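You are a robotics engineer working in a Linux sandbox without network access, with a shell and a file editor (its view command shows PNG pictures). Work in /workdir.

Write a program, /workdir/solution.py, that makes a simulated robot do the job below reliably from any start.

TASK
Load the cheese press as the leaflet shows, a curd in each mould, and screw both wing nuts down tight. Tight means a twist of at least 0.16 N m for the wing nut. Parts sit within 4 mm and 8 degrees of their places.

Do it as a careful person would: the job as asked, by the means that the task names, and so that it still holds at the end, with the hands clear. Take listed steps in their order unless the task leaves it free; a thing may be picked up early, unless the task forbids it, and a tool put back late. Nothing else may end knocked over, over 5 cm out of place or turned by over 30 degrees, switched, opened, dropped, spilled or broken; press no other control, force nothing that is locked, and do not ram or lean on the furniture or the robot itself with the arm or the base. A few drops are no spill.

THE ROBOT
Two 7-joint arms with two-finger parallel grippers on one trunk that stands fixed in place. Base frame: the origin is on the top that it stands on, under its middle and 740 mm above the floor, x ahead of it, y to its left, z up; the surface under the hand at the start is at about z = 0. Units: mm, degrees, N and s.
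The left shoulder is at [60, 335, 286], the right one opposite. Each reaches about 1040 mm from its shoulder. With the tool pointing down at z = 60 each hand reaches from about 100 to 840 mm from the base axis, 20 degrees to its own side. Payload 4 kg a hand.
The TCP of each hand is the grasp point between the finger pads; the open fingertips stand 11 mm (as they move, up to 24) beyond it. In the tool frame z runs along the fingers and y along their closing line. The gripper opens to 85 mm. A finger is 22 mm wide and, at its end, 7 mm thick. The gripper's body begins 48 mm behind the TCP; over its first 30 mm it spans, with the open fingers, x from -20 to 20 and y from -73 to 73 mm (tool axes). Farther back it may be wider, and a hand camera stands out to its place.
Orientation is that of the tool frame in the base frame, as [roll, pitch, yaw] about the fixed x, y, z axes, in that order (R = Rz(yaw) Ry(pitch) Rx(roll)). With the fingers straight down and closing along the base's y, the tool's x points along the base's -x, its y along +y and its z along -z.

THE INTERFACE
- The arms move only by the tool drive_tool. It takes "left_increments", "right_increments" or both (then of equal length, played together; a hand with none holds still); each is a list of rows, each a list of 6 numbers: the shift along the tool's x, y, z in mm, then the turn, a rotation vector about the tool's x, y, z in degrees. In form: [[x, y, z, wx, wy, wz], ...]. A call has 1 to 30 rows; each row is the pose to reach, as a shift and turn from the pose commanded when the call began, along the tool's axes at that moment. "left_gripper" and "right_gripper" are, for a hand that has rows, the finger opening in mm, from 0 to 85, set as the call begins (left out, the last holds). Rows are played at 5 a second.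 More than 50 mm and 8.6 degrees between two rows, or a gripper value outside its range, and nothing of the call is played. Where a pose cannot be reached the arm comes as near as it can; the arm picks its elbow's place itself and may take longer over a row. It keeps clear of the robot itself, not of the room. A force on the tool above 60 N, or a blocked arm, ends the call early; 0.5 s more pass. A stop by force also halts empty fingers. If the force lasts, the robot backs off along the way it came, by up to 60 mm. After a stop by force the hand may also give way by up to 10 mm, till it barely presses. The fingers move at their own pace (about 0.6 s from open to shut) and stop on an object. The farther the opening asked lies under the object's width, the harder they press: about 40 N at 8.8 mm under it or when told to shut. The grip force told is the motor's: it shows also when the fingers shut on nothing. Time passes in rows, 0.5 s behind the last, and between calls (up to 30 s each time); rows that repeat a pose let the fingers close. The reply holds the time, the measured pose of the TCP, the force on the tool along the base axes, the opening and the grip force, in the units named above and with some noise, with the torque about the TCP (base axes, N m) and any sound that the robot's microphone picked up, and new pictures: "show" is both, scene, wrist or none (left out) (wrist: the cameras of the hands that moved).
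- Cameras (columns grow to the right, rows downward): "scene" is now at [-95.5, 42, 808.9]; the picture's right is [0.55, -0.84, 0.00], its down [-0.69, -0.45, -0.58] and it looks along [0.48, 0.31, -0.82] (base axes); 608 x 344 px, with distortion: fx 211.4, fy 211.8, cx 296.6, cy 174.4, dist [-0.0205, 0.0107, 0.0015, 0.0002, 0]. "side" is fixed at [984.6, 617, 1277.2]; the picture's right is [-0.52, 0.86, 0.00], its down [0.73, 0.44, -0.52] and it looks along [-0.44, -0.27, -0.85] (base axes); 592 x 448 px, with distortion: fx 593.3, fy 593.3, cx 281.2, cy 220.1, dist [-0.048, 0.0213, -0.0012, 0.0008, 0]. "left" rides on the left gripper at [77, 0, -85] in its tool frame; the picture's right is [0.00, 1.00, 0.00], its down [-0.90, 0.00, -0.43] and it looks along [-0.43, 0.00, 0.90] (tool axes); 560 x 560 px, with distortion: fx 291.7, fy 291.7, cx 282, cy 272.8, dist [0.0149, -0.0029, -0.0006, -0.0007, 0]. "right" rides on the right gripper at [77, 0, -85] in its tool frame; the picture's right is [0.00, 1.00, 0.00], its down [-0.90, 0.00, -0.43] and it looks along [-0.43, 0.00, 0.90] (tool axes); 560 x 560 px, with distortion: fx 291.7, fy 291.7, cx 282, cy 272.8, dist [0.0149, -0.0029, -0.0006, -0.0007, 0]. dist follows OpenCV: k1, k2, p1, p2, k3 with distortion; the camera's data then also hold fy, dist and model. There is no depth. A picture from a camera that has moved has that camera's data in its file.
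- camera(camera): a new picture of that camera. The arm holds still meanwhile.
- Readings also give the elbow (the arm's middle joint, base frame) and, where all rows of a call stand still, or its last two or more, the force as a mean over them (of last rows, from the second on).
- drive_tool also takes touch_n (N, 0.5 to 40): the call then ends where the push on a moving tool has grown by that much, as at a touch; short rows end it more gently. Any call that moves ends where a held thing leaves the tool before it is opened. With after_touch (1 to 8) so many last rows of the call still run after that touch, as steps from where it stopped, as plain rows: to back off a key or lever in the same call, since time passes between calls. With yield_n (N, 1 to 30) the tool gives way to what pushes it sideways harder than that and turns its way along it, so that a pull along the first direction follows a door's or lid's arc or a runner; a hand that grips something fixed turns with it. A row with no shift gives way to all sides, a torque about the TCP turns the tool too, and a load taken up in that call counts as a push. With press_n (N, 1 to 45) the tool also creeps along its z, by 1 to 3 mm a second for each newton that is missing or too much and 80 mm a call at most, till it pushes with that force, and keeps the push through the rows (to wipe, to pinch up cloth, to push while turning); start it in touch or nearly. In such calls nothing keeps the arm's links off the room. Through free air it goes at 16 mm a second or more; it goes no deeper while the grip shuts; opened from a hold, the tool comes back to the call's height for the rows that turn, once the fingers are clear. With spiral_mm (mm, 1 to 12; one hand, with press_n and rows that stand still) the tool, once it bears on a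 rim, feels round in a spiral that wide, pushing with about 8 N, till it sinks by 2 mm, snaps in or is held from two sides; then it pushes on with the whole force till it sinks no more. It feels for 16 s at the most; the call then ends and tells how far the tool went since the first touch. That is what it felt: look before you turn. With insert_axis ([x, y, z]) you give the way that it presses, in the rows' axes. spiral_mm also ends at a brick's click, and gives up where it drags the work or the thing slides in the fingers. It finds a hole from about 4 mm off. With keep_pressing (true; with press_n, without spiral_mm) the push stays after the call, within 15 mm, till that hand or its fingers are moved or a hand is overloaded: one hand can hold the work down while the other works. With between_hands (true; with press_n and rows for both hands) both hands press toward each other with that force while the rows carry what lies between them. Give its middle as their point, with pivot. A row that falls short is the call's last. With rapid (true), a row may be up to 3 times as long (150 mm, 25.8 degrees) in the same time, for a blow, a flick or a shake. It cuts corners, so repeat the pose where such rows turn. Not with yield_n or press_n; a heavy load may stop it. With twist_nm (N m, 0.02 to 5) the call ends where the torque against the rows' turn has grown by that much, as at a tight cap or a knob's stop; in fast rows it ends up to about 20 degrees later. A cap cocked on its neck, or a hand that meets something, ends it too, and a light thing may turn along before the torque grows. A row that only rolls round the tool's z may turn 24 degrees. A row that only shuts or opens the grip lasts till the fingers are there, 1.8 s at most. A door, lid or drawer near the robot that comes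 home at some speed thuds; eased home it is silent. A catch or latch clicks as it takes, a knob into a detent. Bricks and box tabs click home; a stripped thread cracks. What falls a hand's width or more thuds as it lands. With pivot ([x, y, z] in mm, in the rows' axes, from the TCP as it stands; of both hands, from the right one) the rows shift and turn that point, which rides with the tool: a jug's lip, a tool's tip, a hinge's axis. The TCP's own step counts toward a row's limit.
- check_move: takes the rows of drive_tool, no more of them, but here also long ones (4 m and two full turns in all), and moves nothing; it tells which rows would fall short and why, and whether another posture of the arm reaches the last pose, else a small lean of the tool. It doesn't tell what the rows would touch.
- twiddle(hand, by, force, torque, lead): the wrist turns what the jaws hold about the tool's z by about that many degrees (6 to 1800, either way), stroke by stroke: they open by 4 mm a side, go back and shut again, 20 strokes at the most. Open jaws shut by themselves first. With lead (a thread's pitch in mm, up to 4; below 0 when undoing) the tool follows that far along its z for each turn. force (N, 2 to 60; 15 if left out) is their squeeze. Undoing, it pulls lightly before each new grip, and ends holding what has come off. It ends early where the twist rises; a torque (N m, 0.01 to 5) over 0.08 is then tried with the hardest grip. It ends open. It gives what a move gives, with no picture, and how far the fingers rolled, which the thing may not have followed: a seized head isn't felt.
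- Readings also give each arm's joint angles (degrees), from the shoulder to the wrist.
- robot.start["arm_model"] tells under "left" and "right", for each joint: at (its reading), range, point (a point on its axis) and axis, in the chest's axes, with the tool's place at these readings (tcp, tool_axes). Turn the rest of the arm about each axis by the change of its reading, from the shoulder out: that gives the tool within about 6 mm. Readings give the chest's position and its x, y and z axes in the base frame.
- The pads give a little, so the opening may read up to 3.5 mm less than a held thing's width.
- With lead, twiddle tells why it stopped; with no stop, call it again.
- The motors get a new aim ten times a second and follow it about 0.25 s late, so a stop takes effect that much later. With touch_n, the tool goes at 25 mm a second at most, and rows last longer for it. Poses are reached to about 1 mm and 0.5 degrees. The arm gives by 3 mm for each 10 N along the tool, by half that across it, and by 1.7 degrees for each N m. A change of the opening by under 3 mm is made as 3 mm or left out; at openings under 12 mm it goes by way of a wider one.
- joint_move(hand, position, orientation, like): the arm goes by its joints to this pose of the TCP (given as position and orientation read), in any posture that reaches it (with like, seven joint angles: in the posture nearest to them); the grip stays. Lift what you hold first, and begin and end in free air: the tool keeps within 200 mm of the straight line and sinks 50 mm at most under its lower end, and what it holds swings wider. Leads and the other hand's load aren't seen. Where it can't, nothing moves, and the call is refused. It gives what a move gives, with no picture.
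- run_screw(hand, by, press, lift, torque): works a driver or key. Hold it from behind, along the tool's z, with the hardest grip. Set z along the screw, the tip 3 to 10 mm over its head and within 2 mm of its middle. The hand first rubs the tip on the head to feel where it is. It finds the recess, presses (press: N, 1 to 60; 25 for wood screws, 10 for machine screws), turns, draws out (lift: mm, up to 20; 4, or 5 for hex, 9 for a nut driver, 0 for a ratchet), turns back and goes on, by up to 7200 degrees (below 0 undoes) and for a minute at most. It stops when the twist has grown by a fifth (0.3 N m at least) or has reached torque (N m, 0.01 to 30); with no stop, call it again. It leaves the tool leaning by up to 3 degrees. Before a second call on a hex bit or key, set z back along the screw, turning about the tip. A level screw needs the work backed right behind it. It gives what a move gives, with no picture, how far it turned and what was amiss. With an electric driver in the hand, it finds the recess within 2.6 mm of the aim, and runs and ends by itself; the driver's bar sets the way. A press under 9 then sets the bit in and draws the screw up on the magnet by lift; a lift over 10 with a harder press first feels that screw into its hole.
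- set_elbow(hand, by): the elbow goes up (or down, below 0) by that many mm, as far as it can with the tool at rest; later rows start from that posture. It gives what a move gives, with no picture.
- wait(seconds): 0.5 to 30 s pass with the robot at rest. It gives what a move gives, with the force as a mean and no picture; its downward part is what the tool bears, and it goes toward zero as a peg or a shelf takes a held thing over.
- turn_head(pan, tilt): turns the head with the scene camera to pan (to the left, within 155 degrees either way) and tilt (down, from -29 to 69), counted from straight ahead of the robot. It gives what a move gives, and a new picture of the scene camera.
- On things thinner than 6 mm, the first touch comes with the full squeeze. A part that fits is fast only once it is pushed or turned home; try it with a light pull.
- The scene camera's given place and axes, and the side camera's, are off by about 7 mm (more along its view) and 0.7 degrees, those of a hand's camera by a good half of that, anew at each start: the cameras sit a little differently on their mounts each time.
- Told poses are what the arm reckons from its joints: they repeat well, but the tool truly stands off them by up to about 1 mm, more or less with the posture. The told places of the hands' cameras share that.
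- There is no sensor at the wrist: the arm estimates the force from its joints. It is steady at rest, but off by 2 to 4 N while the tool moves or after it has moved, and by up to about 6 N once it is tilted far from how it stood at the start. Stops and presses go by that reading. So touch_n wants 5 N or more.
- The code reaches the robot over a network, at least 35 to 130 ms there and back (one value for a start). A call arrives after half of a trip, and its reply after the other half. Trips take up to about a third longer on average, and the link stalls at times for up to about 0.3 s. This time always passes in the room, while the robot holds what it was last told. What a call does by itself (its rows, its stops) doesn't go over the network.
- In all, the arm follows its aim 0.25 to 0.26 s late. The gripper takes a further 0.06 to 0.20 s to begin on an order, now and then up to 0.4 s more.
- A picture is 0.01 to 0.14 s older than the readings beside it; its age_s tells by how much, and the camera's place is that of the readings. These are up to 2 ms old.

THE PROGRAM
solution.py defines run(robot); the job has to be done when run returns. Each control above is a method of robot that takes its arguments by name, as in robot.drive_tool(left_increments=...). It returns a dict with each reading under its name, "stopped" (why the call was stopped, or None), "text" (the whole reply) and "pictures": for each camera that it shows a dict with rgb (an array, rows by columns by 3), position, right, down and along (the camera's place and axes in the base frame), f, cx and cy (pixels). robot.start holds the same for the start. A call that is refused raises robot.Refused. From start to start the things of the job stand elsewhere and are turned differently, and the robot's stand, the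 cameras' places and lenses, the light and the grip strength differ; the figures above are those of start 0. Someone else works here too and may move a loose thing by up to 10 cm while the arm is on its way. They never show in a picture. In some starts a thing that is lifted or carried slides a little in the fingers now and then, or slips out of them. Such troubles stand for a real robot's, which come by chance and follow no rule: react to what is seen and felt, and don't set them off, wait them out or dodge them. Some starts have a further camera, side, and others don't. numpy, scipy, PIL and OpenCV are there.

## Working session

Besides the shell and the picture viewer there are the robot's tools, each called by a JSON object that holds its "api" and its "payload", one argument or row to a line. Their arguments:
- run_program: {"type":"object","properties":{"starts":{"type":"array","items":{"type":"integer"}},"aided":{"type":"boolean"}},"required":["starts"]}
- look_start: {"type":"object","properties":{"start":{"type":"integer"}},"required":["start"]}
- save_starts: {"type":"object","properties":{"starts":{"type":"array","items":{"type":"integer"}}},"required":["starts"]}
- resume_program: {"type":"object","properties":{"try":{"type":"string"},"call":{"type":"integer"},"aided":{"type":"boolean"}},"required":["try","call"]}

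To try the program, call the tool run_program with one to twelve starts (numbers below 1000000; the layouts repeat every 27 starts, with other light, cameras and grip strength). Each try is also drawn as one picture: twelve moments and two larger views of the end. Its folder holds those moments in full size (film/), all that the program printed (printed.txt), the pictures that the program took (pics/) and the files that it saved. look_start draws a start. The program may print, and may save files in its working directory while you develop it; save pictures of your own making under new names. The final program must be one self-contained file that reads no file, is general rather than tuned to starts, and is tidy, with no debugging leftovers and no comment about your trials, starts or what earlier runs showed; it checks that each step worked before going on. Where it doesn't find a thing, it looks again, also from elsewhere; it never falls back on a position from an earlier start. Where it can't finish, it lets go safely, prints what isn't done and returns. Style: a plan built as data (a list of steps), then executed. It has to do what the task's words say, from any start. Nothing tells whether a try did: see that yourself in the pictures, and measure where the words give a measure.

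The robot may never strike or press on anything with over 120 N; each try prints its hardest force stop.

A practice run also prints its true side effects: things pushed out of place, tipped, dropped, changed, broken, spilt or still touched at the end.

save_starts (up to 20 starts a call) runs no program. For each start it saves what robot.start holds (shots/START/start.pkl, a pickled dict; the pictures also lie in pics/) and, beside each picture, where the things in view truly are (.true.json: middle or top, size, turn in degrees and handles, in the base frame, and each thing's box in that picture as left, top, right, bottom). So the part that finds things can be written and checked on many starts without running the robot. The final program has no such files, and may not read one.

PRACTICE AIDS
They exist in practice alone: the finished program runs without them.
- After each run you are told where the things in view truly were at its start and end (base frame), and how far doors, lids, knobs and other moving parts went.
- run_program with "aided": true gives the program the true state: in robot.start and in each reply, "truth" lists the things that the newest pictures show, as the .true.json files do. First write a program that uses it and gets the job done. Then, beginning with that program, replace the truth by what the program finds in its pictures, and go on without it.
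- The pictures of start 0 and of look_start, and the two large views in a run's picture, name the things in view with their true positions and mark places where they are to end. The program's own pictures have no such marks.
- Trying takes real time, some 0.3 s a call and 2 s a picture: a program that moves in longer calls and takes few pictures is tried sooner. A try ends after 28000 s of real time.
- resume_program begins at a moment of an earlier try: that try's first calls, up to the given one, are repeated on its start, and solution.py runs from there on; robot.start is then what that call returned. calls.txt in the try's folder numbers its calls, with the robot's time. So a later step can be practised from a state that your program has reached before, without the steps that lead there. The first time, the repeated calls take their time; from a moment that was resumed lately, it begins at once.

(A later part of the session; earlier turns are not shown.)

```bash
cd /workdir && cat build.sh && wc -l src/*.py && ls runs | tail -40
```

```text
#!/bin/sh
# build.sh [extra files]: concatenates the sources into solution.py
cd /workdir && cat src/*.py "$@" > solution.py
   126 src/a_head.py
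   197 src/b_arm.py
   221 src/c_shapes.py
   328 src/d_vision.py
   232 src/e_scene.py
   609 src/f_plan.py
   150 src/g_bench.py
   357 src/h_job.py
  2220 total
023_start59
023_start65
024_start44
024_start45
024_start46
024_start47
024_start48
024_start51
024_start53
024_start60
030_start45
031_start45
032_start68
032_start69
032_start70
032_start73
032_start76
032_start77
032_start79
032_start87
033_start1000
033_start60
033_start81
033_start84
033_start85
033_start88
033_start89
033_start90
034_start1000
034_start69
034_start70
035_start48
035_start59
035_start69
035_start70
035_start76
035_start79
036_start48
036_start59
036_start69
```

```bash
cd /workdir && cat src/h_job.py
```

```text
# ---------------------------------------------------------------- handling the parts

FIRST_LOOK = 120.0
# How a part may have moved in the fingers, on its way or in a try that failed: mm ahead, mm down, degrees round the
# pads, and by how much that has to fit the picture better than no move.
SLID = [*[(0, down, 0, 0.1) for down in (3, 6, 9, 12)], *[(ahead, 0, 0, 0.2) for ahead in (-8, -4, 4, 8)]]
BUMPED = [*[(0, down, 0, 0.18) for down in (-4, 4, 8)], *[(ahead, 0, 0, 0.08) for ahead in (-3, 3)]]
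SWUNG = [(0, 0, angle, 0.08) for angle in (-18, -12, -6, 6, 12, 18)]
# Where a part is offered to its place, one try after the other: mm ahead and mm sideways.
OFFERS = [(0, 0), (0, 0), (1.8, 0), (-1.8, 0), (0, 1.8), (0, -1.8)]
# A part that bears on a rim is rubbed once round a circle of these radii and then in a spiral back to the middle.
RUBS = (2.8, 4.0)
SPIRAL = np.minimum(np.linspace(2, 0, 28), 1)[:, None] * level(30 * np.arange(28))


def seen_in_hand(load, view, moves):
    """The pose of a held part in the tool's axes, as the hand's camera shows it."""
    close = view.from_tool()
    axes = np.array([np.cross(close.up, [0, 1, 0]), [0, 1, 0], -close.up]).T
    overhang = np.sign(load.middle[1]) * (abs(load.middle[1]) > 20)     # a part held by its edge sags as it slides
    play, pivot = 0.18 if load.kind.radius < 50 else FIXED, (load.kind.radius / 100) ** 2
    tries = []
    for ahead, down, angle, handicap in [(0, 0, 0, 0), *moves]:
        pose = nudged(load.pose, load.middle, np.r_[axes @ [ahead, 0, down], axes @ [overhang * down / 2, 0, 0]])
        pads = min(load.middle[2], 12) * UP
        seen = replace(load, pose=nudged(pose, pads, np.array([0, 0, 0, 0, angle, 0])))
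        slack = (FIXED, 0.3, 3) if down else (3 if ahead else play, 0.3, FIXED)
        fit([seen], [close], (), (*slack, 1 if overhang else FIXED, 2 if angle else pivot, FIXED), (8, 5, 3, 2), axes=axes)
        if not handicap or np.abs(seen.corners - load.corners).max() > 1.5:
            tries.append(replace(seen, score=seen.score - handicap))
    return max(tries, key=merit).pose


class Hands(Bench):
    """Picks parts up, sets them down and fits them."""

    def holding(self):
        arm, width = self.working, self.grasp.hold.width
        return arm.reading("grasp_force") > 1 and max(0.65 * width - 0.5, 1.2) < arm.width < width + 4

    def lower(self, goal, touch=7.0, slowly=0.0):
        """Goes down to the goal, feeling its way, the first stretch slowly. Returns how far over it the hand was stopped."""
        arm, height = self.working, np.inf
        while height - arm.aim[2, 3] > 1.5:
            height = arm.aim[2, 3]
            between = shifted(goal, max(0, height - slowly - goal[2, 3]) * UP)
            stopped = arm.play(straight(arm.aim, between, 1.25) + straight(between, goal, 5), touch_n=touch)
            if stopped and self.grasp and not self.holding():
                raise Dropped("it slipped out of the fingers")
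            if not stopped or arm.aim[2, 3] < goal[2, 3] + 1:
                break
        return arm.aim[2, 3] - goal[2, 3]

    def approach(self, grasp):
        """Hovers over the part and looks at it twice on the way. Returns the grasp for the part as it is seen."""
        arm, part, views = grasp.arm, grasp.part, []
        high = self.planner.headroom(arm, grasp.pose, grasp.opening, FIRST_LOOK)
        self.travel(arm, shifted(grasp.pose, max(high, HOVER) * UP), grasp.opening)
        for next_height in (HOVER, grasp.depth):
            views.append(self.look())
            before = part.pose
            if self.scene.refine(part, views[-1:], (8, 5, 3, 2)):
                self.scene.refine(part, views)
                grasp = grasp.following(before)
            else:
                part.pose = before
                self.miss(part)
            arm.move(shifted(grasp.pose, next_height * UP), 20)
        return grasp

    def pick(self, grasp):
        """Grips the part."""
        arm, grasp = grasp.arm, self.approach(grasp)
        arm.settle()
        if self.lower(grasp.pose) < 2.5:
            arm.settle()
            arm.grip(grasp.hold.shut)
            if grasp.part.kind is CURD and arm.reading("grasp_force") < 2.6:
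                arm.grip(grasp.hold.shut + 4)
                arm.grip(grasp.hold.shut - 1.3)
            self.grasp = grasp
            if self.holding():
                return self.scene.things.remove(grasp.part)
            self.grasp = None
            arm.grip(grasp.opening)
        self.planner.shun(arm, grasp.pose)
        arm.move(shifted(grasp.pose, HOVER * UP), 15)
        self.astray = grasp.part
        raise Trouble("the fingers did not get hold of it")

    def let_go(self, lift, jostle=0.0):
        """Opens the fingers, notes where the part was left and goes straight up."""
        arm, grasp = self.working, self.grasp
        grasp.part.pose = arm.pose @ grasp.held
        self.scene.things.append(grasp.part)
        self.grasp = None
        arm.grip(grasp.release)
        if jostle:
            arm.play(shifted(arm.aim, jostle * np.sin(np.linspace(0, 4 * np.pi, 29))[:, None] * arm.aim[:3, 1]))
        arm.play(straight(arm.aim, shifted(arm.aim, lift * UP), 12))

    def set_down(self, goal):
        """Sets the held part on the table."""
        part = self.grasp.part
        self.travel(self.working, shifted(goal, LIFT * UP))
        self.lower(goal)
        self.let_go(HOVER)
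        if part.tilt < 50:
            part.pose = part.kind.resting(UPRIGHT, *part.middle[:2], bearing(part.pose[:3, 0]))

    def lift(self):
        """Lifts the gripped part clear of what it lies on."""
        arm = self.working
        arm.play(straight(arm.aim, shifted(arm.aim, LIFT * UP), 10))
        if not self.holding():
            raise Dropped("it slipped out of the fingers")

    def drag(self, move):
        """Draws the held part over the table."""
        arm = self.working
        arm.play(straight(arm.aim, move @ arm.aim, 8, 2), touch_n=12)
        self.let_go(HOVER)

    def take_aim(self, step, goal, moves):
        """Hovers where the held part is seen to be in line with its place. Returns the pose at which it is in."""
        arm, grasp = self.working, self.grasp
        for _ in range(3):
            if not self.holding():
                raise Dropped("it slipped out of the fingers")
            view = self.look()
            if step.kind is not SPRING:     # a coil looks the same at any depth in the fingers
                grasp.held = seen_in_hand(grasp.load, view, moves)
                view.load = [Thing(step.kind, view.tool @ grasp.held)]
            if not self.scene.fit_press([view], self.scene.placed[step.onto]):
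                self.miss(self.scene.placed["base"])
            goal, before = self.planner.aimed(step, grasp, goal), goal
            if np.linalg.norm(goal[:3, 3] - before[:3, 3]) < 2.2 and angle_between(goal[:3, :3], before[:3, :3]) < 1.5:
                break
            arm.move(shifted(goal, step.over * UP), 10)
        return goal

    def insert(self, step, goal):
        """Brings the held part over its place, works it in and lets go."""
        arm = self.working
        self.travel(arm, shifted(goal, step.over * UP))
        for number, (ahead, sideways) in enumerate(OFFERS if step.kind is NUT else OFFERS[:4]):
            goal = self.take_aim(step, goal, BUMPED + SWUNG if number else SLID + SWUNG if step.kind is BAR else SLID)
            heading = heading_and_lean(goal)[0]
            went_in = self.offer(step, shifted(goal, ahead * level(heading) + sideways * level(heading + 90)))
            held_fast = not went_in and arm.play(straight(arm.aim, shifted(goal, step.over * UP), 5), touch_n=15)
            if went_in or held_fast:
                return self.let_go(goal[2, 3] + step.over + 15 - arm.aim[2, 3], step.jostle)
        raise Trouble("it would not go in")

    def offer(self, step, goal):
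        """One try at getting the part in. Returns whether it is in, or may have fallen in."""
        try:
            if self.lower(shifted(goal, (step.entry - step.fall + 5) * UP)) < 1:
                self.working.settle()
            return self.start_thread(goal) if step.kind is NUT else self.feel_in(step, goal)
        except Dropped:
            return not self.holding()

    def feel_in(self, step, goal):
        """Lowers the part, and rubs it round wherever it is held up. Returns whether it came down to its place."""
        short, radii, doubt = self.lower(goal, slowly=10), list(RUBS), step.snug
        while radii and (doubt or short >= step.give):
            self.working.follow(shifted(goal, max(0, short - 1.5) * UP + radii[0] * SPIRAL))
            short, before, doubt = self.lower(goal, step.push, slowly=5), short, False
            if before - short < 5:
                radii.pop(0)
        return short < step.give

    def start_thread(self, goal):
        """Sets the nut on the rod, gives it most of a turn and tries it with a light pull."""
        arm = self.working
        self.lower(shifted(goal, -4 * UP), 5, slowly=9)
        start, axis = arm.aim, (arm.aim @ self.grasp.held)[:3, 3]
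        turns = np.arange(7.5, START_TURN + 1, 7.5)
        arm.play([nudged(start, axis, np.r_[np.zeros(5), -angle]) for angle in turns], press_n=5)
        eased, forces = shifted(arm.aim, 1.5 * UP), []
        for lift in (0, 3.5, 5.5, 7.5):
            arm.play([shifted(eased, lift * UP)], rest=3)
            forces.append(arm.reading("ft_force")[2])
            if forces[0] - forces[-1] > 7:
                arm.play([eased])
                return True
        arm.play(arm.arc(arm.aim, shifted(start, 7 * UP)))
        return False

    def run_down(self, nut, bottom):
        """Screws the nut down stroke by stroke, with the fingers astride its hub. Returns whether it came tight."""
        place = np.r_[nut.pose[:2, 3], ROD_TOP + 1 + fingertip(STRADDLE)]
        arm, start = self.planner.turning_start(place, self.working)

        def hand():
            return wrap(start - 140 - heading_and_lean(arm.aim)[0]) + 140

        def wings():
            return (start - bearing(nut.pose[:3, 0]) + 10) % 180 - 10

        if arm is not self.working or np.linalg.norm(arm.aim[:2, 3] - place[:2]) > 10:
            self.travel(arm, tool_pose(place + 40 * UP, start - wings()), CLEAR_OF_WINGS)
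        arm.move(tool_pose(place, start - hand()), 10, CLEAR_OF_WINGS)
        tight = False
        for _ in range(18):
            arm.aim = tool_pose(place, start - hand())
            arm.roll(wings() - hand(), 22)
            arm.grip(STRADDLE)
            stopped = arm.roll(STROKE - wings(), 20 if nut.pose[2, 3] > bottom + 2.7 else 8, twist_nm=0.35)
            twist = self.twist_on() if stopped else 0
            turned = hand() - WING_PLAY - wings()
            nut.pose = nudged(nut.pose, nut.middle, np.r_[0, 0, -PITCH * turned / 360, 0, 0, -turned])
            if twist > TIGHT:
                arm.roll(-10, 5, rest=3)
                tight = twist - arm.reading("wrist_torque")[2] > 2 * LEAST_TWIST
            arm.grip(CLEAR_OF_WINGS)
            if tight:
                break
        arm.move(shifted(arm.aim, 45 * UP), 15)
        return tight

    def twist_on(self):
        """Turns on in small steps till the twist at rest says that the nut is tight. Returns that twist."""
        arm = self.working
        for _ in range(16):
            if arm.reading("wrist_torque")[2] > TIGHT:
                break
            arm.roll(1.5, 1.5, rest=3)
        return arm.reading("wrist_torque")[2]

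    def empty_hand(self):
        """Sets down what the working hand still holds after a trouble."""
        for _ in range(3):
            if self.grasp and self.holding():
                with suppress(Trouble):
                    self.set_down(self.planner.anywhere(self.grasp))
        if self.grasp and self.holding():
            with suppress(Dropped):
                self.lower(shifted(self.working.aim, -hand_over_table(self.working.aim, self.grasp.release) * UP))
                self.let_go(HOVER)
        if self.grasp:
            self.working.grip(self.grasp.release)
            self.grasp = None


# ---------------------------------------------------------------- carrying out the plan

ATTEMPTS = 12


class Job(Hands):
    """Carries out the steps of a plan and checks each of them."""

    def __init__(self, robot, plan):
        super().__init__(robot)
        self.plan, self.done = plan, set()

    @property
    def pending(self):
        return [step for step in self.plan if step not in self.done]

    def carry_out(self):
        self.survey()
        actions, attempts = {"fit": self.fit_part, "tighten": self.tighten}, dict.fromkeys(self.plan, 0)
        while self.pending:
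            step = self.pending[0]
            attempts[step] += 1
            if attempts[step] > ATTEMPTS:
                raise Trouble(f"no way was found to {step}")
            try:
                if self.astray:
                    self.track_down(self.astray)
                if actions[step.action](step):
                    self.done.add(step)
                    self.vouched = None
            except Lost:
                raise
            except Trouble as trouble:
                print(f"{step}: {trouble}")
                self.empty_hand()

    def fit_part(self, step):
        """Takes a part to its place, or else to a spot from which it can be taken there. Returns whether it is in place."""
        if len(self.scene.of(step.kind)) < step.kind.count:
            self.scene.things.append(self.find(step.kind, self.working.aim[:3, 3] * [1, 1, 0]))
        option = self.planner.choose(step, self.scene.loose(step.kind))
        if not option:
            self.planner.shunned.clear()
            for part in self.scene.loose(step.kind):
                self.track_down(part)
            raise Trouble("no hand can take it as it lies")
        self.pick(option.grasp)
        if option.dragged:
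            self.drag(option.goal @ inverse(option.grasp.pose))
            return False
        self.lift()
        if not option.final:
            self.set_down(option.goal)
            return False
        self.insert(step, option.goal)
        if not self.in_place(step, option.grasp.part):
            raise Trouble("it does not sit at its place")
        self.scene.placed[step.name] = option.grasp.part
        return True

    def tighten(self, step):
        """Screws a nut down. Returns whether it is down and tight; a nut that has come off is fitted anew."""
        nut = self.scene.placed[step.name]
        if self.run_down(nut, step.z):
            return nut.pose[2, 3] < step.z + 2 or self.in_place(step, nut)
        if not self.in_place(step, nut):
            del self.scene.placed[step.name]
            self.done = {other for other in self.done if other.name != step.name}
        raise Trouble("it does not come tight")

    def seated(self, step, part, views):
        """The part, fitted to the views as if it sat at its place."""
        self.scene.fit_press(views, self.scene.placed["base"])
        seen = Thing(part.kind, pose_of(self.planner.seat(step)[:3, 3], turn(bearing(part.pose[:3, 0]) * UP)))
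        fit([seen], views, self.scene.besides(part), on_level(3, 10))
        return seen

    def near_place(self, step, part):
        seat = Thing(part.kind, self.planner.seat(step))
        return (np.linalg.norm(part.middle[:2] - seat.middle[:2]) < 4 and part.tilt < 8
                and abs(part.corners[:, 2].max() - seat.corners[:, 2].max()) < 3)

    def in_place(self, step, part):
        """Looks where the part has ended up, from more sides where one leaves a doubt. Returns whether it is in place."""
        views, others = [self.look()], self.scene.besides(part)
        seen = self.seated(step, part, views)
        if seen.score < step.sure or not self.near_place(step, seen):
            views += self.views_of(seen.middle, 2)
            seen = self.seated(step, part, views)
        if seen.score < step.sure:
            askew = right_way_round(rock(seen, views, others), views, others)
            seen = askew if askew.score > seen.score + 0.15 else seen
        part.pose = seen.pose
        if seen.score < 0.7 * step.sure:
            self.track_down(part)
        if not self.near_place(step, part):
            return False
        part.pose = pose_of([*part.middle[:2], self.planner.seat(step)[2, 3]], turn(bearing(part.pose[:3, 0]) * UP))
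        return True


def run(robot):
    job = Job(robot, PLAN)
    try:
        job.carry_out()
        print("The press is loaded and both wing nuts are tight.")
    except Exception as trouble:
        print(f"Stopped: {trouble}. Not done: {', '.join(map(str, job.pending))}.")
    with suppress(Trouble):
        job.empty_hand()
        job.park()
```

```bash
cd /workdir && cat src/a_head.py src/b_arm.py src/g_bench.py
```

```text
"""Load the cheese press and screw both wing nuts down.

The job is a list of steps (PLAN). For each step a part is found with the hand cameras, picked,
stood up or passed on by way of the table where that is needed, fitted, and then checked.
Units are mm, degrees, N and s; places are in the robot's base frame.
"""
from contextlib import contextmanager, suppress
from copy import copy
from dataclasses import dataclass, replace
from functools import cached_property
from itertools import product

import cv2
import numpy as np
from scipy.spatial.transform import Rotation

UP = np.array([0.0, 0.0, 1.0])


class Trouble(Exception):
    """A move or a step did not go as planned."""


class Dropped(Trouble):
    """The part is no longer between the fingers."""


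class Blocked(Trouble):
    """An arm cannot follow its way."""


class Lost(Trouble):
    """A thing is nowhere to be seen on the table."""


# ---------------------------------------------------------------- geometry

def wrap(angle):
    return (angle + 180.0) % 360.0 - 180.0


def unit(v):
    return v / np.maximum(np.linalg.norm(v, axis=-1, keepdims=True), 1e-9)


def level(angle):
    """The horizontal unit vector with this bearing."""
    a = np.radians(angle)
    return np.stack([np.cos(a), np.sin(a), np.zeros_like(a)], -1)


def bearing(v):
    return np.degrees(np.arctan2(v[..., 1], v[..., 0]))


def turn(vector):
    """The rotation matrix of a rotation vector in degrees."""
    return Rotation.from_rotvec(np.array(vector, float), degrees=True).as_matrix()


def swing(a, b):
    """The rotation vector in degrees that takes one unit vector to another."""
    normal = np.cross(a, b)
    return unit(normal) * np.degrees(np.arctan2(np.linalg.norm(normal), a @ b))


def angle_between(a, b):
    return float(np.degrees(Rotation.from_matrix(a.T @ b).magnitude()))


def pose_of(position=(0, 0, 0), rotation=np.eye(3)):
    pose = np.eye(4)
    pose[:3, :3], pose[:3, 3] = rotation, position
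    return pose


def inverse(pose):
    return pose_of(-pose[:3, :3].T @ pose[:3, 3], pose[:3, :3].T)


def carry(pose, points):
    return np.asarray(points, float) @ pose[:3, :3].T + pose[:3, 3]


def shifted(pose, by):
    """The pose or poses, shifted by one vector or by many."""
    by = np.asarray(by, float)
    moved = np.broadcast_to(pose, np.broadcast_shapes(pose.shape[:-2], by.shape[:-1]) + (4, 4)).copy()
    moved[..., :3, 3] += by
    return moved


def nudged(pose, about, step):
    """The pose, shifted by step[:3] and turned by step[3:] about a point."""
    rotation = turn(step[3:])
    return pose_of(about + step[:3] + rotation @ (pose[:3, 3] - about), rotation @ pose[:3, :3])


def tool_axes(heading, lean):
    """Tool axes with a level closing line. The camera stands out toward the heading, and the
    fingers point that way by the lean."""
    heading, lean = np.broadcast_arrays(np.asarray(heading, float), np.radians(lean))
    ahead, c, s = level(heading), np.cos(lean)[..., None], np.sin(lean)[..., None]
    return np.stack([ahead * c + UP * s, level(heading - 90), ahead * s - UP * c], -1)


def tool_pose(position, heading, lean=0.0):
    return pose_of(position, tool_axes(heading, lean))


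def heading_and_lean(pose):
    return float(wrap(bearing(pose[:3, 1]) + 90)), float(np.degrees(np.arctan2(pose[2, 0], -pose[2, 2])))


def fingertip(opening):
    """How far the fingertips stand beyond the TCP at this opening."""
    return 11 + 0.93 * (np.sqrt(57.15 ** 2 - (opening / 2 - 4.9) ** 2) - 43)


def straight(start, end, step=45.0, turn_step=8.0):
    """Poses on the straight way from start (left out) to end."""
    shift = end[:3, 3] - start[:3, 3]
    spin = Rotation.from_matrix(end[:3, :3] @ start[:3, :3].T).as_rotvec(degrees=True)
    count = int(max(1, np.ceil(np.linalg.norm(shift) / step), np.ceil(np.linalg.norm(spin) / turn_step)))
    return [pose_of(start[:3, 3] + shift * t, turn(spin * t) @ start[:3, :3]) for t in np.arange(1, count + 1) / count]


# ---------------------------------------------------------------- the arms

class Link:
    """The robot, with its latest readings."""

    def __init__(self, robot):
        self.robot, self.reply = robot, robot.start

    def call(self, name, **arguments):
        try:
            reply = getattr(self.robot, name)(**arguments)
        except self.robot.Refused as refusal:
            raise Trouble(f"{name} was refused: {refusal}") from None
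        if "left_position" in reply:
            self.reply = reply
        return reply


class Arm:
    """One arm: what it can reach with its elbow up, and checked moves."""

    def __init__(self, link, side):
        self.link, self.side, self.mirror = link, side, 1 if side == "left" else -1
        start = link.robot.start
        model = start["arm_model"][side]
        points = np.array(model["point"]) + start["chest position"]
        self.shoulder = np.array([points[0, 0], points[0, 1], points[1, 2]])
        self.upper = np.linalg.norm(points[3] - points[1])
        self.fore = np.linalg.norm(points[5] - points[3])
        self.hand = np.linalg.norm(np.array(model["tcp"]) + start["chest position"] - points[5])
        self.aim, self.opening = self.pose, 85.0
        self.blind = np.percentile(start["pictures"][side]["rgb"], 72) > 228      # its camera's picture is washed out
        self.parking = self.from_polar([310, self.mirror * 45, 350, -self.mirror * 30, 0])

    def reading(self, name):
        return self.link.reply[f"{self.side}_{name}"]

    @property
    def pose(self):
        rotation = Rotation.from_euler("xyz", self.reading("orientation"), degrees=True).as_matrix()
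        return pose_of(self.reading("position"), rotation)

    @property
    def width(self):
        return self.reading("gripper_width")

    def wrist(self, poses):
        return poses[..., :3, 3] - self.hand * poses[..., :3, 2]

    def posture(self, poses):
        """Joint angles and elbow places with the elbow up, and the distance from shoulder to wrist."""
        out = self.wrist(poses) - self.shoulder
        span, azimuth = np.linalg.norm(out, axis=-1), bearing(out)
        a, b = self.upper, self.fore
        lift = np.arccos(np.clip((a * a + span ** 2 - b * b) / (2 * a * span), -1, 1))
        pitch = np.arccos(out[..., 2] / span) - lift
        bend = np.arccos(np.clip((span ** 2 - a * a - b * b) / (2 * a * b), -1, 1))
        ahead, slope = level(azimuth), (pitch + bend)[..., None]
        elbow = self.shoulder + a * (ahead * np.sin(pitch)[..., None] + UP * np.cos(pitch)[..., None])
        forearm = np.stack([ahead * np.cos(slope) - UP * np.sin(slope), level(azimuth + 90),
                            ahead * np.sin(slope) + UP * np.cos(slope)], -2)
        m = forearm @ poses[..., :3, :3]
        joints = [-self.mirror * np.radians(azimuth), pitch, np.zeros_like(pitch), bend,
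                  self.mirror * np.arctan2(m[..., 1, 2], m[..., 0, 2]), np.arccos(np.clip(m[..., 2, 2], -1, 1)),
                  self.mirror * np.arctan2(-m[..., 2, 1], m[..., 2, 0])]
        return np.degrees(np.stack(joints, -1)), elbow, span

    def ease(self, poses):
        """How far the poses lie inside the arm's limits, in degrees or the like; below 0 is out of reach."""
        joints, _, span = self.posture(poses)
        joints = np.abs(joints)
        radius = np.linalg.norm((self.wrist(poses) - self.shoulder)[..., :2], axis=-1)
        return np.min([(span - 250) / 2, (self.upper + self.fore - 6 - span) / 2, (radius - 130) / 2,
                       135 - joints[..., 0], 140 - joints[..., 4], 113 - joints[..., 5], joints[..., 5] - 8,
                       160 - joints[..., 6]], axis=0)

    def rows(self, poses):
        steps = inverse(self.aim) @ np.array(poses)
        return np.hstack([steps[:, :3, 3], Rotation.from_matrix(steps[:, :3, :3]).as_rotvec(degrees=True)])

    def play(self, poses, opening=None, rest=1, **options):
        """Drives through the poses. Returns why the move was stopped, or None."""
        poses = list(poses) + [poses[-1]] * rest
        if opening is not None:
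            self.opening = options[f"{self.side}_gripper"] = float(opening)
        while poses:
            rows = self.rows(poses[:30])
            wide = np.flatnonzero(np.linalg.norm(rows[:, 3:], axis=1) > 170)
            count = wide[0] if len(wide) else len(rows)
            reply = self.link.call("drive_tool", **{f"{self.side}_increments": rows[:count].tolist()}, **options)
            options.pop(f"{self.side}_gripper", None)
            self.aim, poses = poses[count - 1], poses[count:]
            if reply["stopped"]:
                self.aim = self.pose
                return reply["stopped"]
            missed = np.linalg.norm(self.pose[:3, 3] - self.aim[:3, 3])
            if "press_n" in options:
                self.aim = shifted(self.aim, self.aim[:3, 2] * (inverse(self.aim) @ self.pose)[2, 3])
            elif missed > 6 or angle_between(self.pose[:3, :3], self.aim[:3, :3]) > 4:
                self.aim = self.pose
                return f"the {self.side} arm fell short by {missed:.0f} mm"
        return None

    def follow(self, poses, opening=None, **options):
        """Drives through the poses, which is expected to go without a stop."""
        stopped = self.play(poses, opening, **options)
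        if stopped:
            raise (Dropped if "left the tool" in stopped else Trouble)(stopped)

    def cruise(self, poses, opening=None):
        """Follows a long way in stages, and raises the elbow again where it has sagged. Backs off if it is held up."""
        way = np.array([self.aim, *poses])
        for stage in np.array_split(way[1:], int(np.ceil(len(poses) / 14))):
            stopped = self.play(stage, opening)
            if stopped and "left the tool" in stopped:
                raise Dropped(stopped)
            if stopped:
                here = (np.abs(way - self.pose) @ [100, 100, 100, 1]).sum(1).argmin()
                self.play(straight(self.aim, way[max(0, here - 2)], 15), touch_n=15)
                raise Blocked(stopped)
            opening, sag = None, self.posture(self.aim)[1][2] - self.reading("elbow")[2]
            if sag > 15:
                with suppress(Trouble):
                    self.link.call("set_elbow", hand=self.side, by=float(sag))

    def move(self, pose, step=45.0, opening=None):
        self.follow(straight(self.aim, pose, step), opening)

    def grip(self, opening):
        self.play([self.aim], opening)

    def roll(self, by, step, **options):
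        """Turns the hand about its own axis. Returns why that was stopped, or None."""
        count = max(1, int(np.ceil(abs(by) / step)))
        return self.play([self.aim @ pose_of(rotation=turn(by * (i + 1) / count * UP)) for i in range(count)], **options)

    def settle(self, within=0.4):
        """Takes up what friction leaves between the aim and the hand."""
        goal = self.aim
        for _ in range(3):
            miss = goal[:3, 3] - self.pose[:3, 3]
            twist = Rotation.from_matrix(goal[:3, :3] @ self.pose[:3, :3].T).as_rotvec(degrees=True)
            if np.linalg.norm(miss) < within and np.linalg.norm(twist) < within:
                break
            self.follow([pose_of(goal[:3, 3] + 0.7 * miss, turn(0.7 * twist) @ goal[:3, :3])], rest=0)
            self.aim = goal

    def would_reach(self, poses):
        """Asks the robot whether it can follow these poses from where it stands."""
        keep = np.unique(np.linspace(0, len(poses) - 1, min(len(poses), 30)).round().astype(int))
        rows = self.rows([poses[i] for i in keep])
        if np.linalg.norm(rows[:, 3:], axis=1).max() > 170:
            return True
        try:
            return "fall short" not in self.link.call("check_move", **{f"{self.side}_increments": rows.tolist()})["text"]
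        except Trouble:
            return True

    def strain(self):
        """How far the arm's posture has strayed from the one with the elbow up, in degrees."""
        return np.abs(np.array(self.reading("joint angles")) - self.posture(self.aim)[0]).max()

    def swing_to(self, pose):
        """Goes by the joints to a pose high in free air and ends with the elbow up."""
        orientation = Rotation.from_matrix(pose[:3, :3]).as_euler("xyz", degrees=True)
        self.link.call("joint_move", hand=self.side, position=pose[:3, 3].tolist(),
                       orientation=orientation.tolist(), like=self.posture(pose)[0].tolist())
        self.aim = self.pose

    def polar(self, pose):
        """A pose as wrist radius, wrist azimuth, TCP height, heading from the azimuth, and lean."""
        out = self.wrist(pose) - self.shoulder
        heading, lean = heading_and_lean(pose)
        return np.array([np.hypot(*out[:2]), bearing(out), pose[2, 3], wrap(heading - bearing(out)), lean])

    def from_polar(self, values):
        radius, azimuth, height, twist, lean = np.moveaxis(np.asarray(values, float), -1, 0)
        poses = np.zeros(radius.shape + (4, 4))
        poses[..., :3, :3], poses[..., 3, 3] = tool_axes(azimuth + twist, lean), 1
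        poses[..., :3, 3] = self.shoulder + radius[..., None] * level(azimuth) + self.hand * poses[..., :3, 2]
        poses[..., 2, 3] = height
        return poses

    def arc(self, start, end, step=45.0, turn_step=7.8):
        """Poses from start to end that swing round the shoulder, so that the wrist doesn't wind up."""
        a, b = self.polar(start), self.polar(end)
        fine = self.from_polar(a + np.linspace(0, 1, 61)[:, None] * (b - a))
        turned = Rotation.from_matrix(fine[1:, :3, :3] @ fine[:-1, :3, :3].transpose(0, 2, 1)).magnitude()
        effort = np.maximum(np.linalg.norm(np.diff(fine[:, :3, 3], axis=0), axis=1) / step, np.degrees(turned) / turn_step)
        done = np.r_[0, np.cumsum(effort + 1e-6)]
        count = int(np.ceil(done[-1]))
        shares = np.interp(np.arange(1, count + 1) / count * done[-1], done, np.linspace(0, 1, 61))
        return list(self.from_polar(a + shares[:, None] * (b - a)))



# ---------------------------------------------------------------- travelling, looking and searching

# Wrist radius, azimuth toward the other arm, twist and lean of the views from which the table is surveyed.
SURVEY = [(380, -35, 0, 0), (400, -30, -70, 15), (470, -30, 0, 25), (470, -4, 0, 25), (470, 22, 0, 25),
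          (560, 0, 0, 40), (560, 25, 0, 40), (450, 48, 0, 25), (380, 68, 0, 0), (400, 35, 110, 0),
          (380, 38, 0, 0), (400, 35, -100, 0), (380, 0, 0, 0)]
# Further views, far across, for an arm that has to look for both.
ACROSS = [(600, 45, 0, 20), (600, 50, -45, 45), (600, 66, 0, 45), (600, 66, -50, 20), (600, 66, 50, 20)]
SURVEY_HEIGHT, SEARCH_HEIGHT = 315.0, 265.0


class Bench:
    """The arms and cameras at the table. One arm works at a time, while the other is parked."""

    def __init__(self, robot):
        self.link = Link(robot)
        self.arms = [Arm(self.link, side) for side in ("left", "right")]
        self.eyes = {"scene": Eye(7, 0.7), **{arm.side: Eye(3, 0.4, arm.blind) for arm in self.arms}}
        self.scene = Scene([arm.shoulder for arm in self.arms])
        self.planner = Planner(self.scene, self.arms)
        self.working = self.arms[0]
        self.grasp = None       # how the working hand holds its part
        self.astray = None      # a thing that was not where it should be
        self.vouched = None     # a thing that a search has found where it had been missed

    def look(self):
        """A new view from the working hand."""
        arm = self.working
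        view = View(self.link.call("camera", camera=arm.side)["pictures"][arm.side], self.eyes[arm.side], arm.pose)
        if self.grasp:
            view.load = [Thing(self.grasp.part.kind, arm.pose @ self.grasp.held)]
        return view

    def travel(self, arm, goal, opening=None):
        """Takes the hand to the goal by a free way, with what it holds."""
        if arm is not self.working:
            self.park()
            self.working = arm
        grasp = self.grasp
        opening = grasp.hold.width if grasp else opening or arm.opening
        poses = self.planner.route(arm, arm.aim, goal, opening, grasp and grasp.load)
        if not grasp and (arm.strain() > 30 or not arm.would_reach(poses)):
            self.park()
            poses = self.planner.route(arm, arm.aim, goal, opening)
        cramped = opening > arm.opening and self.planner.room(arm, [arm.aim, *poses], opening).min() < 0
        try:
            if not arm.would_reach(poses):
                raise Blocked(f"the {arm.side} arm cannot follow its way")
            arm.cruise(poses, None if grasp or cramped else opening)
        except Blocked:
            self.planner.shun(arm, goal)
            raise
        if cramped and not grasp:
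            arm.grip(opening)

    def rise(self, height):
        """Lifts the working hand straight up toward this height, as far as there is room."""
        arm = self.working
        lift = self.planner.headroom(arm, arm.aim, arm.opening, height - arm.aim[2, 3])
        if lift > 0:
            arm.move(shifted(arm.aim, lift * UP), 25)

    def park(self):
        """Takes the working arm out of the way and restores its posture."""
        arm = self.working
        if np.linalg.norm(arm.aim[:3, 3] - arm.parking[:3, 3]) > 10:
            try:
                arm.cruise(self.planner.route(arm, arm.aim, arm.parking, arm.opening))
            except Trouble:
                arm.play(straight(arm.aim, shifted(arm.aim, max(0, SURVEY_HEIGHT - arm.aim[2, 3]) * UP), 25), touch_n=12)
                if arm.aim[2, 3] < SEARCH_HEIGHT:
                    raise
                arm.swing_to(arm.parking)
        if arm.strain() > 12:
            arm.swing_to(arm.parking)

    def round_of_views(self, twist=0.0):
        """Views from high over the whole table, as far as it is seen to reach."""
        views, arms = [], [arm for arm in self.arms if not arm.blind]
        for arm in arms:
            self.park()
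            self.working, first = arm, len(views)
            for radius, azimuth, turned, lean in SURVEY if len(arms) > 1 else SURVEY[:7] + ACROSS + SURVEY[7:]:
                pose = arm.from_polar([radius, -arm.mirror * azimuth, SURVEY_HEIGHT, -arm.mirror * (turned + twist), lean])
                if len(views) > first:
                    chart = Chart(views, *TABLE_BOUNDS, self.scene.robot, cell=10)
                    if chart.at(chart.inside_table(), pose[:3, 3]) < -40:
                        continue
                if self.planner.room(arm, pose, 85) > 0:
                    arm.play(arm.arc(arm.aim, pose), 85, rest=2)
                    views.append(self.look())
            arm.play(arm.arc(arm.aim, arm.parking))
        return views

    def survey(self):
        """Finds the press and all its parts."""
        for arm in self.arms:
            arm.move(shifted(arm.aim, max(0, 370 - arm.aim[2, 3]) * UP))
            arm.swing_to(arm.parking)
        views = [View(self.link.call("turn_head", pan=0, tilt=60)["pictures"]["scene"], self.eyes["scene"])]
        for twist in (0, 35):
            views += self.round_of_views(twist)
            self.scene.take_stock(views, self.eyes.values())
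            if not self.scene.missing():
                break
        if not self.scene.of(BASE):
            raise Lost("the press base was not found")
        self.scene.placed["base"] = self.scene.of(BASE)[0]

    def views_of(self, point, count):
        """Views of a place from different sides."""
        views = []
        for arm, pose in self.planner.viewpoints(point, self.working, max(SEARCH_HEIGHT, point[2] + 75)):
            if len(views) < count and all(view.pose[:3, 2] @ pose[:3, :3] @ CAMERA[1] < 0.87 for view in views):
                with suppress(Trouble):
                    self.travel(arm, pose, 85)
                    views.append(self.look())
        return views

    def find(self, kind, around, instead=None):
        """Looks for a thing, first round a place and then ever farther."""
        self.rise(SEARCH_HEIGHT)
        views = []
        for stage, (radius, least) in enumerate([(160, 0.35), (330, 0.3), (900, 0.25), (900, LEAST_MERIT)]):
            if stage == 0:
                views += self.views_of(around, 3)
            elif stage == 1:
                places = around * [1, 1, 0] + 170 * level(np.arange(0, 360, 72))
                views += [view for place in places[self.scene.on_table(places) > 0] for view in self.views_of(place, 1)]
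            else:
                views += self.round_of_views(35 * (stage - 2))
            found = self.scene.search(kind, views, around, radius, instead)
            if found and merit(found) > least:
                return found
        raise Lost(f"the {kind.name} was not found")

    def miss(self, thing):
        """Breaks off because a view doesn't show the thing, unless several views have just shown it there."""
        if thing is not self.vouched and not self.working.blind:
            self.astray = thing
            raise Trouble(f"the {thing.kind.name} is not where it was")

    def track_down(self, thing):
        """Finds a thing that is no longer where it was."""
        self.scene.missed.append(replace(thing))
        found = self.find(thing.kind, thing.middle, thing)
        self.astray, self.vouched = None, thing if np.linalg.norm(found.middle - thing.middle) < 3 else None
        self.scene.relocate(thing, found.pose)
```

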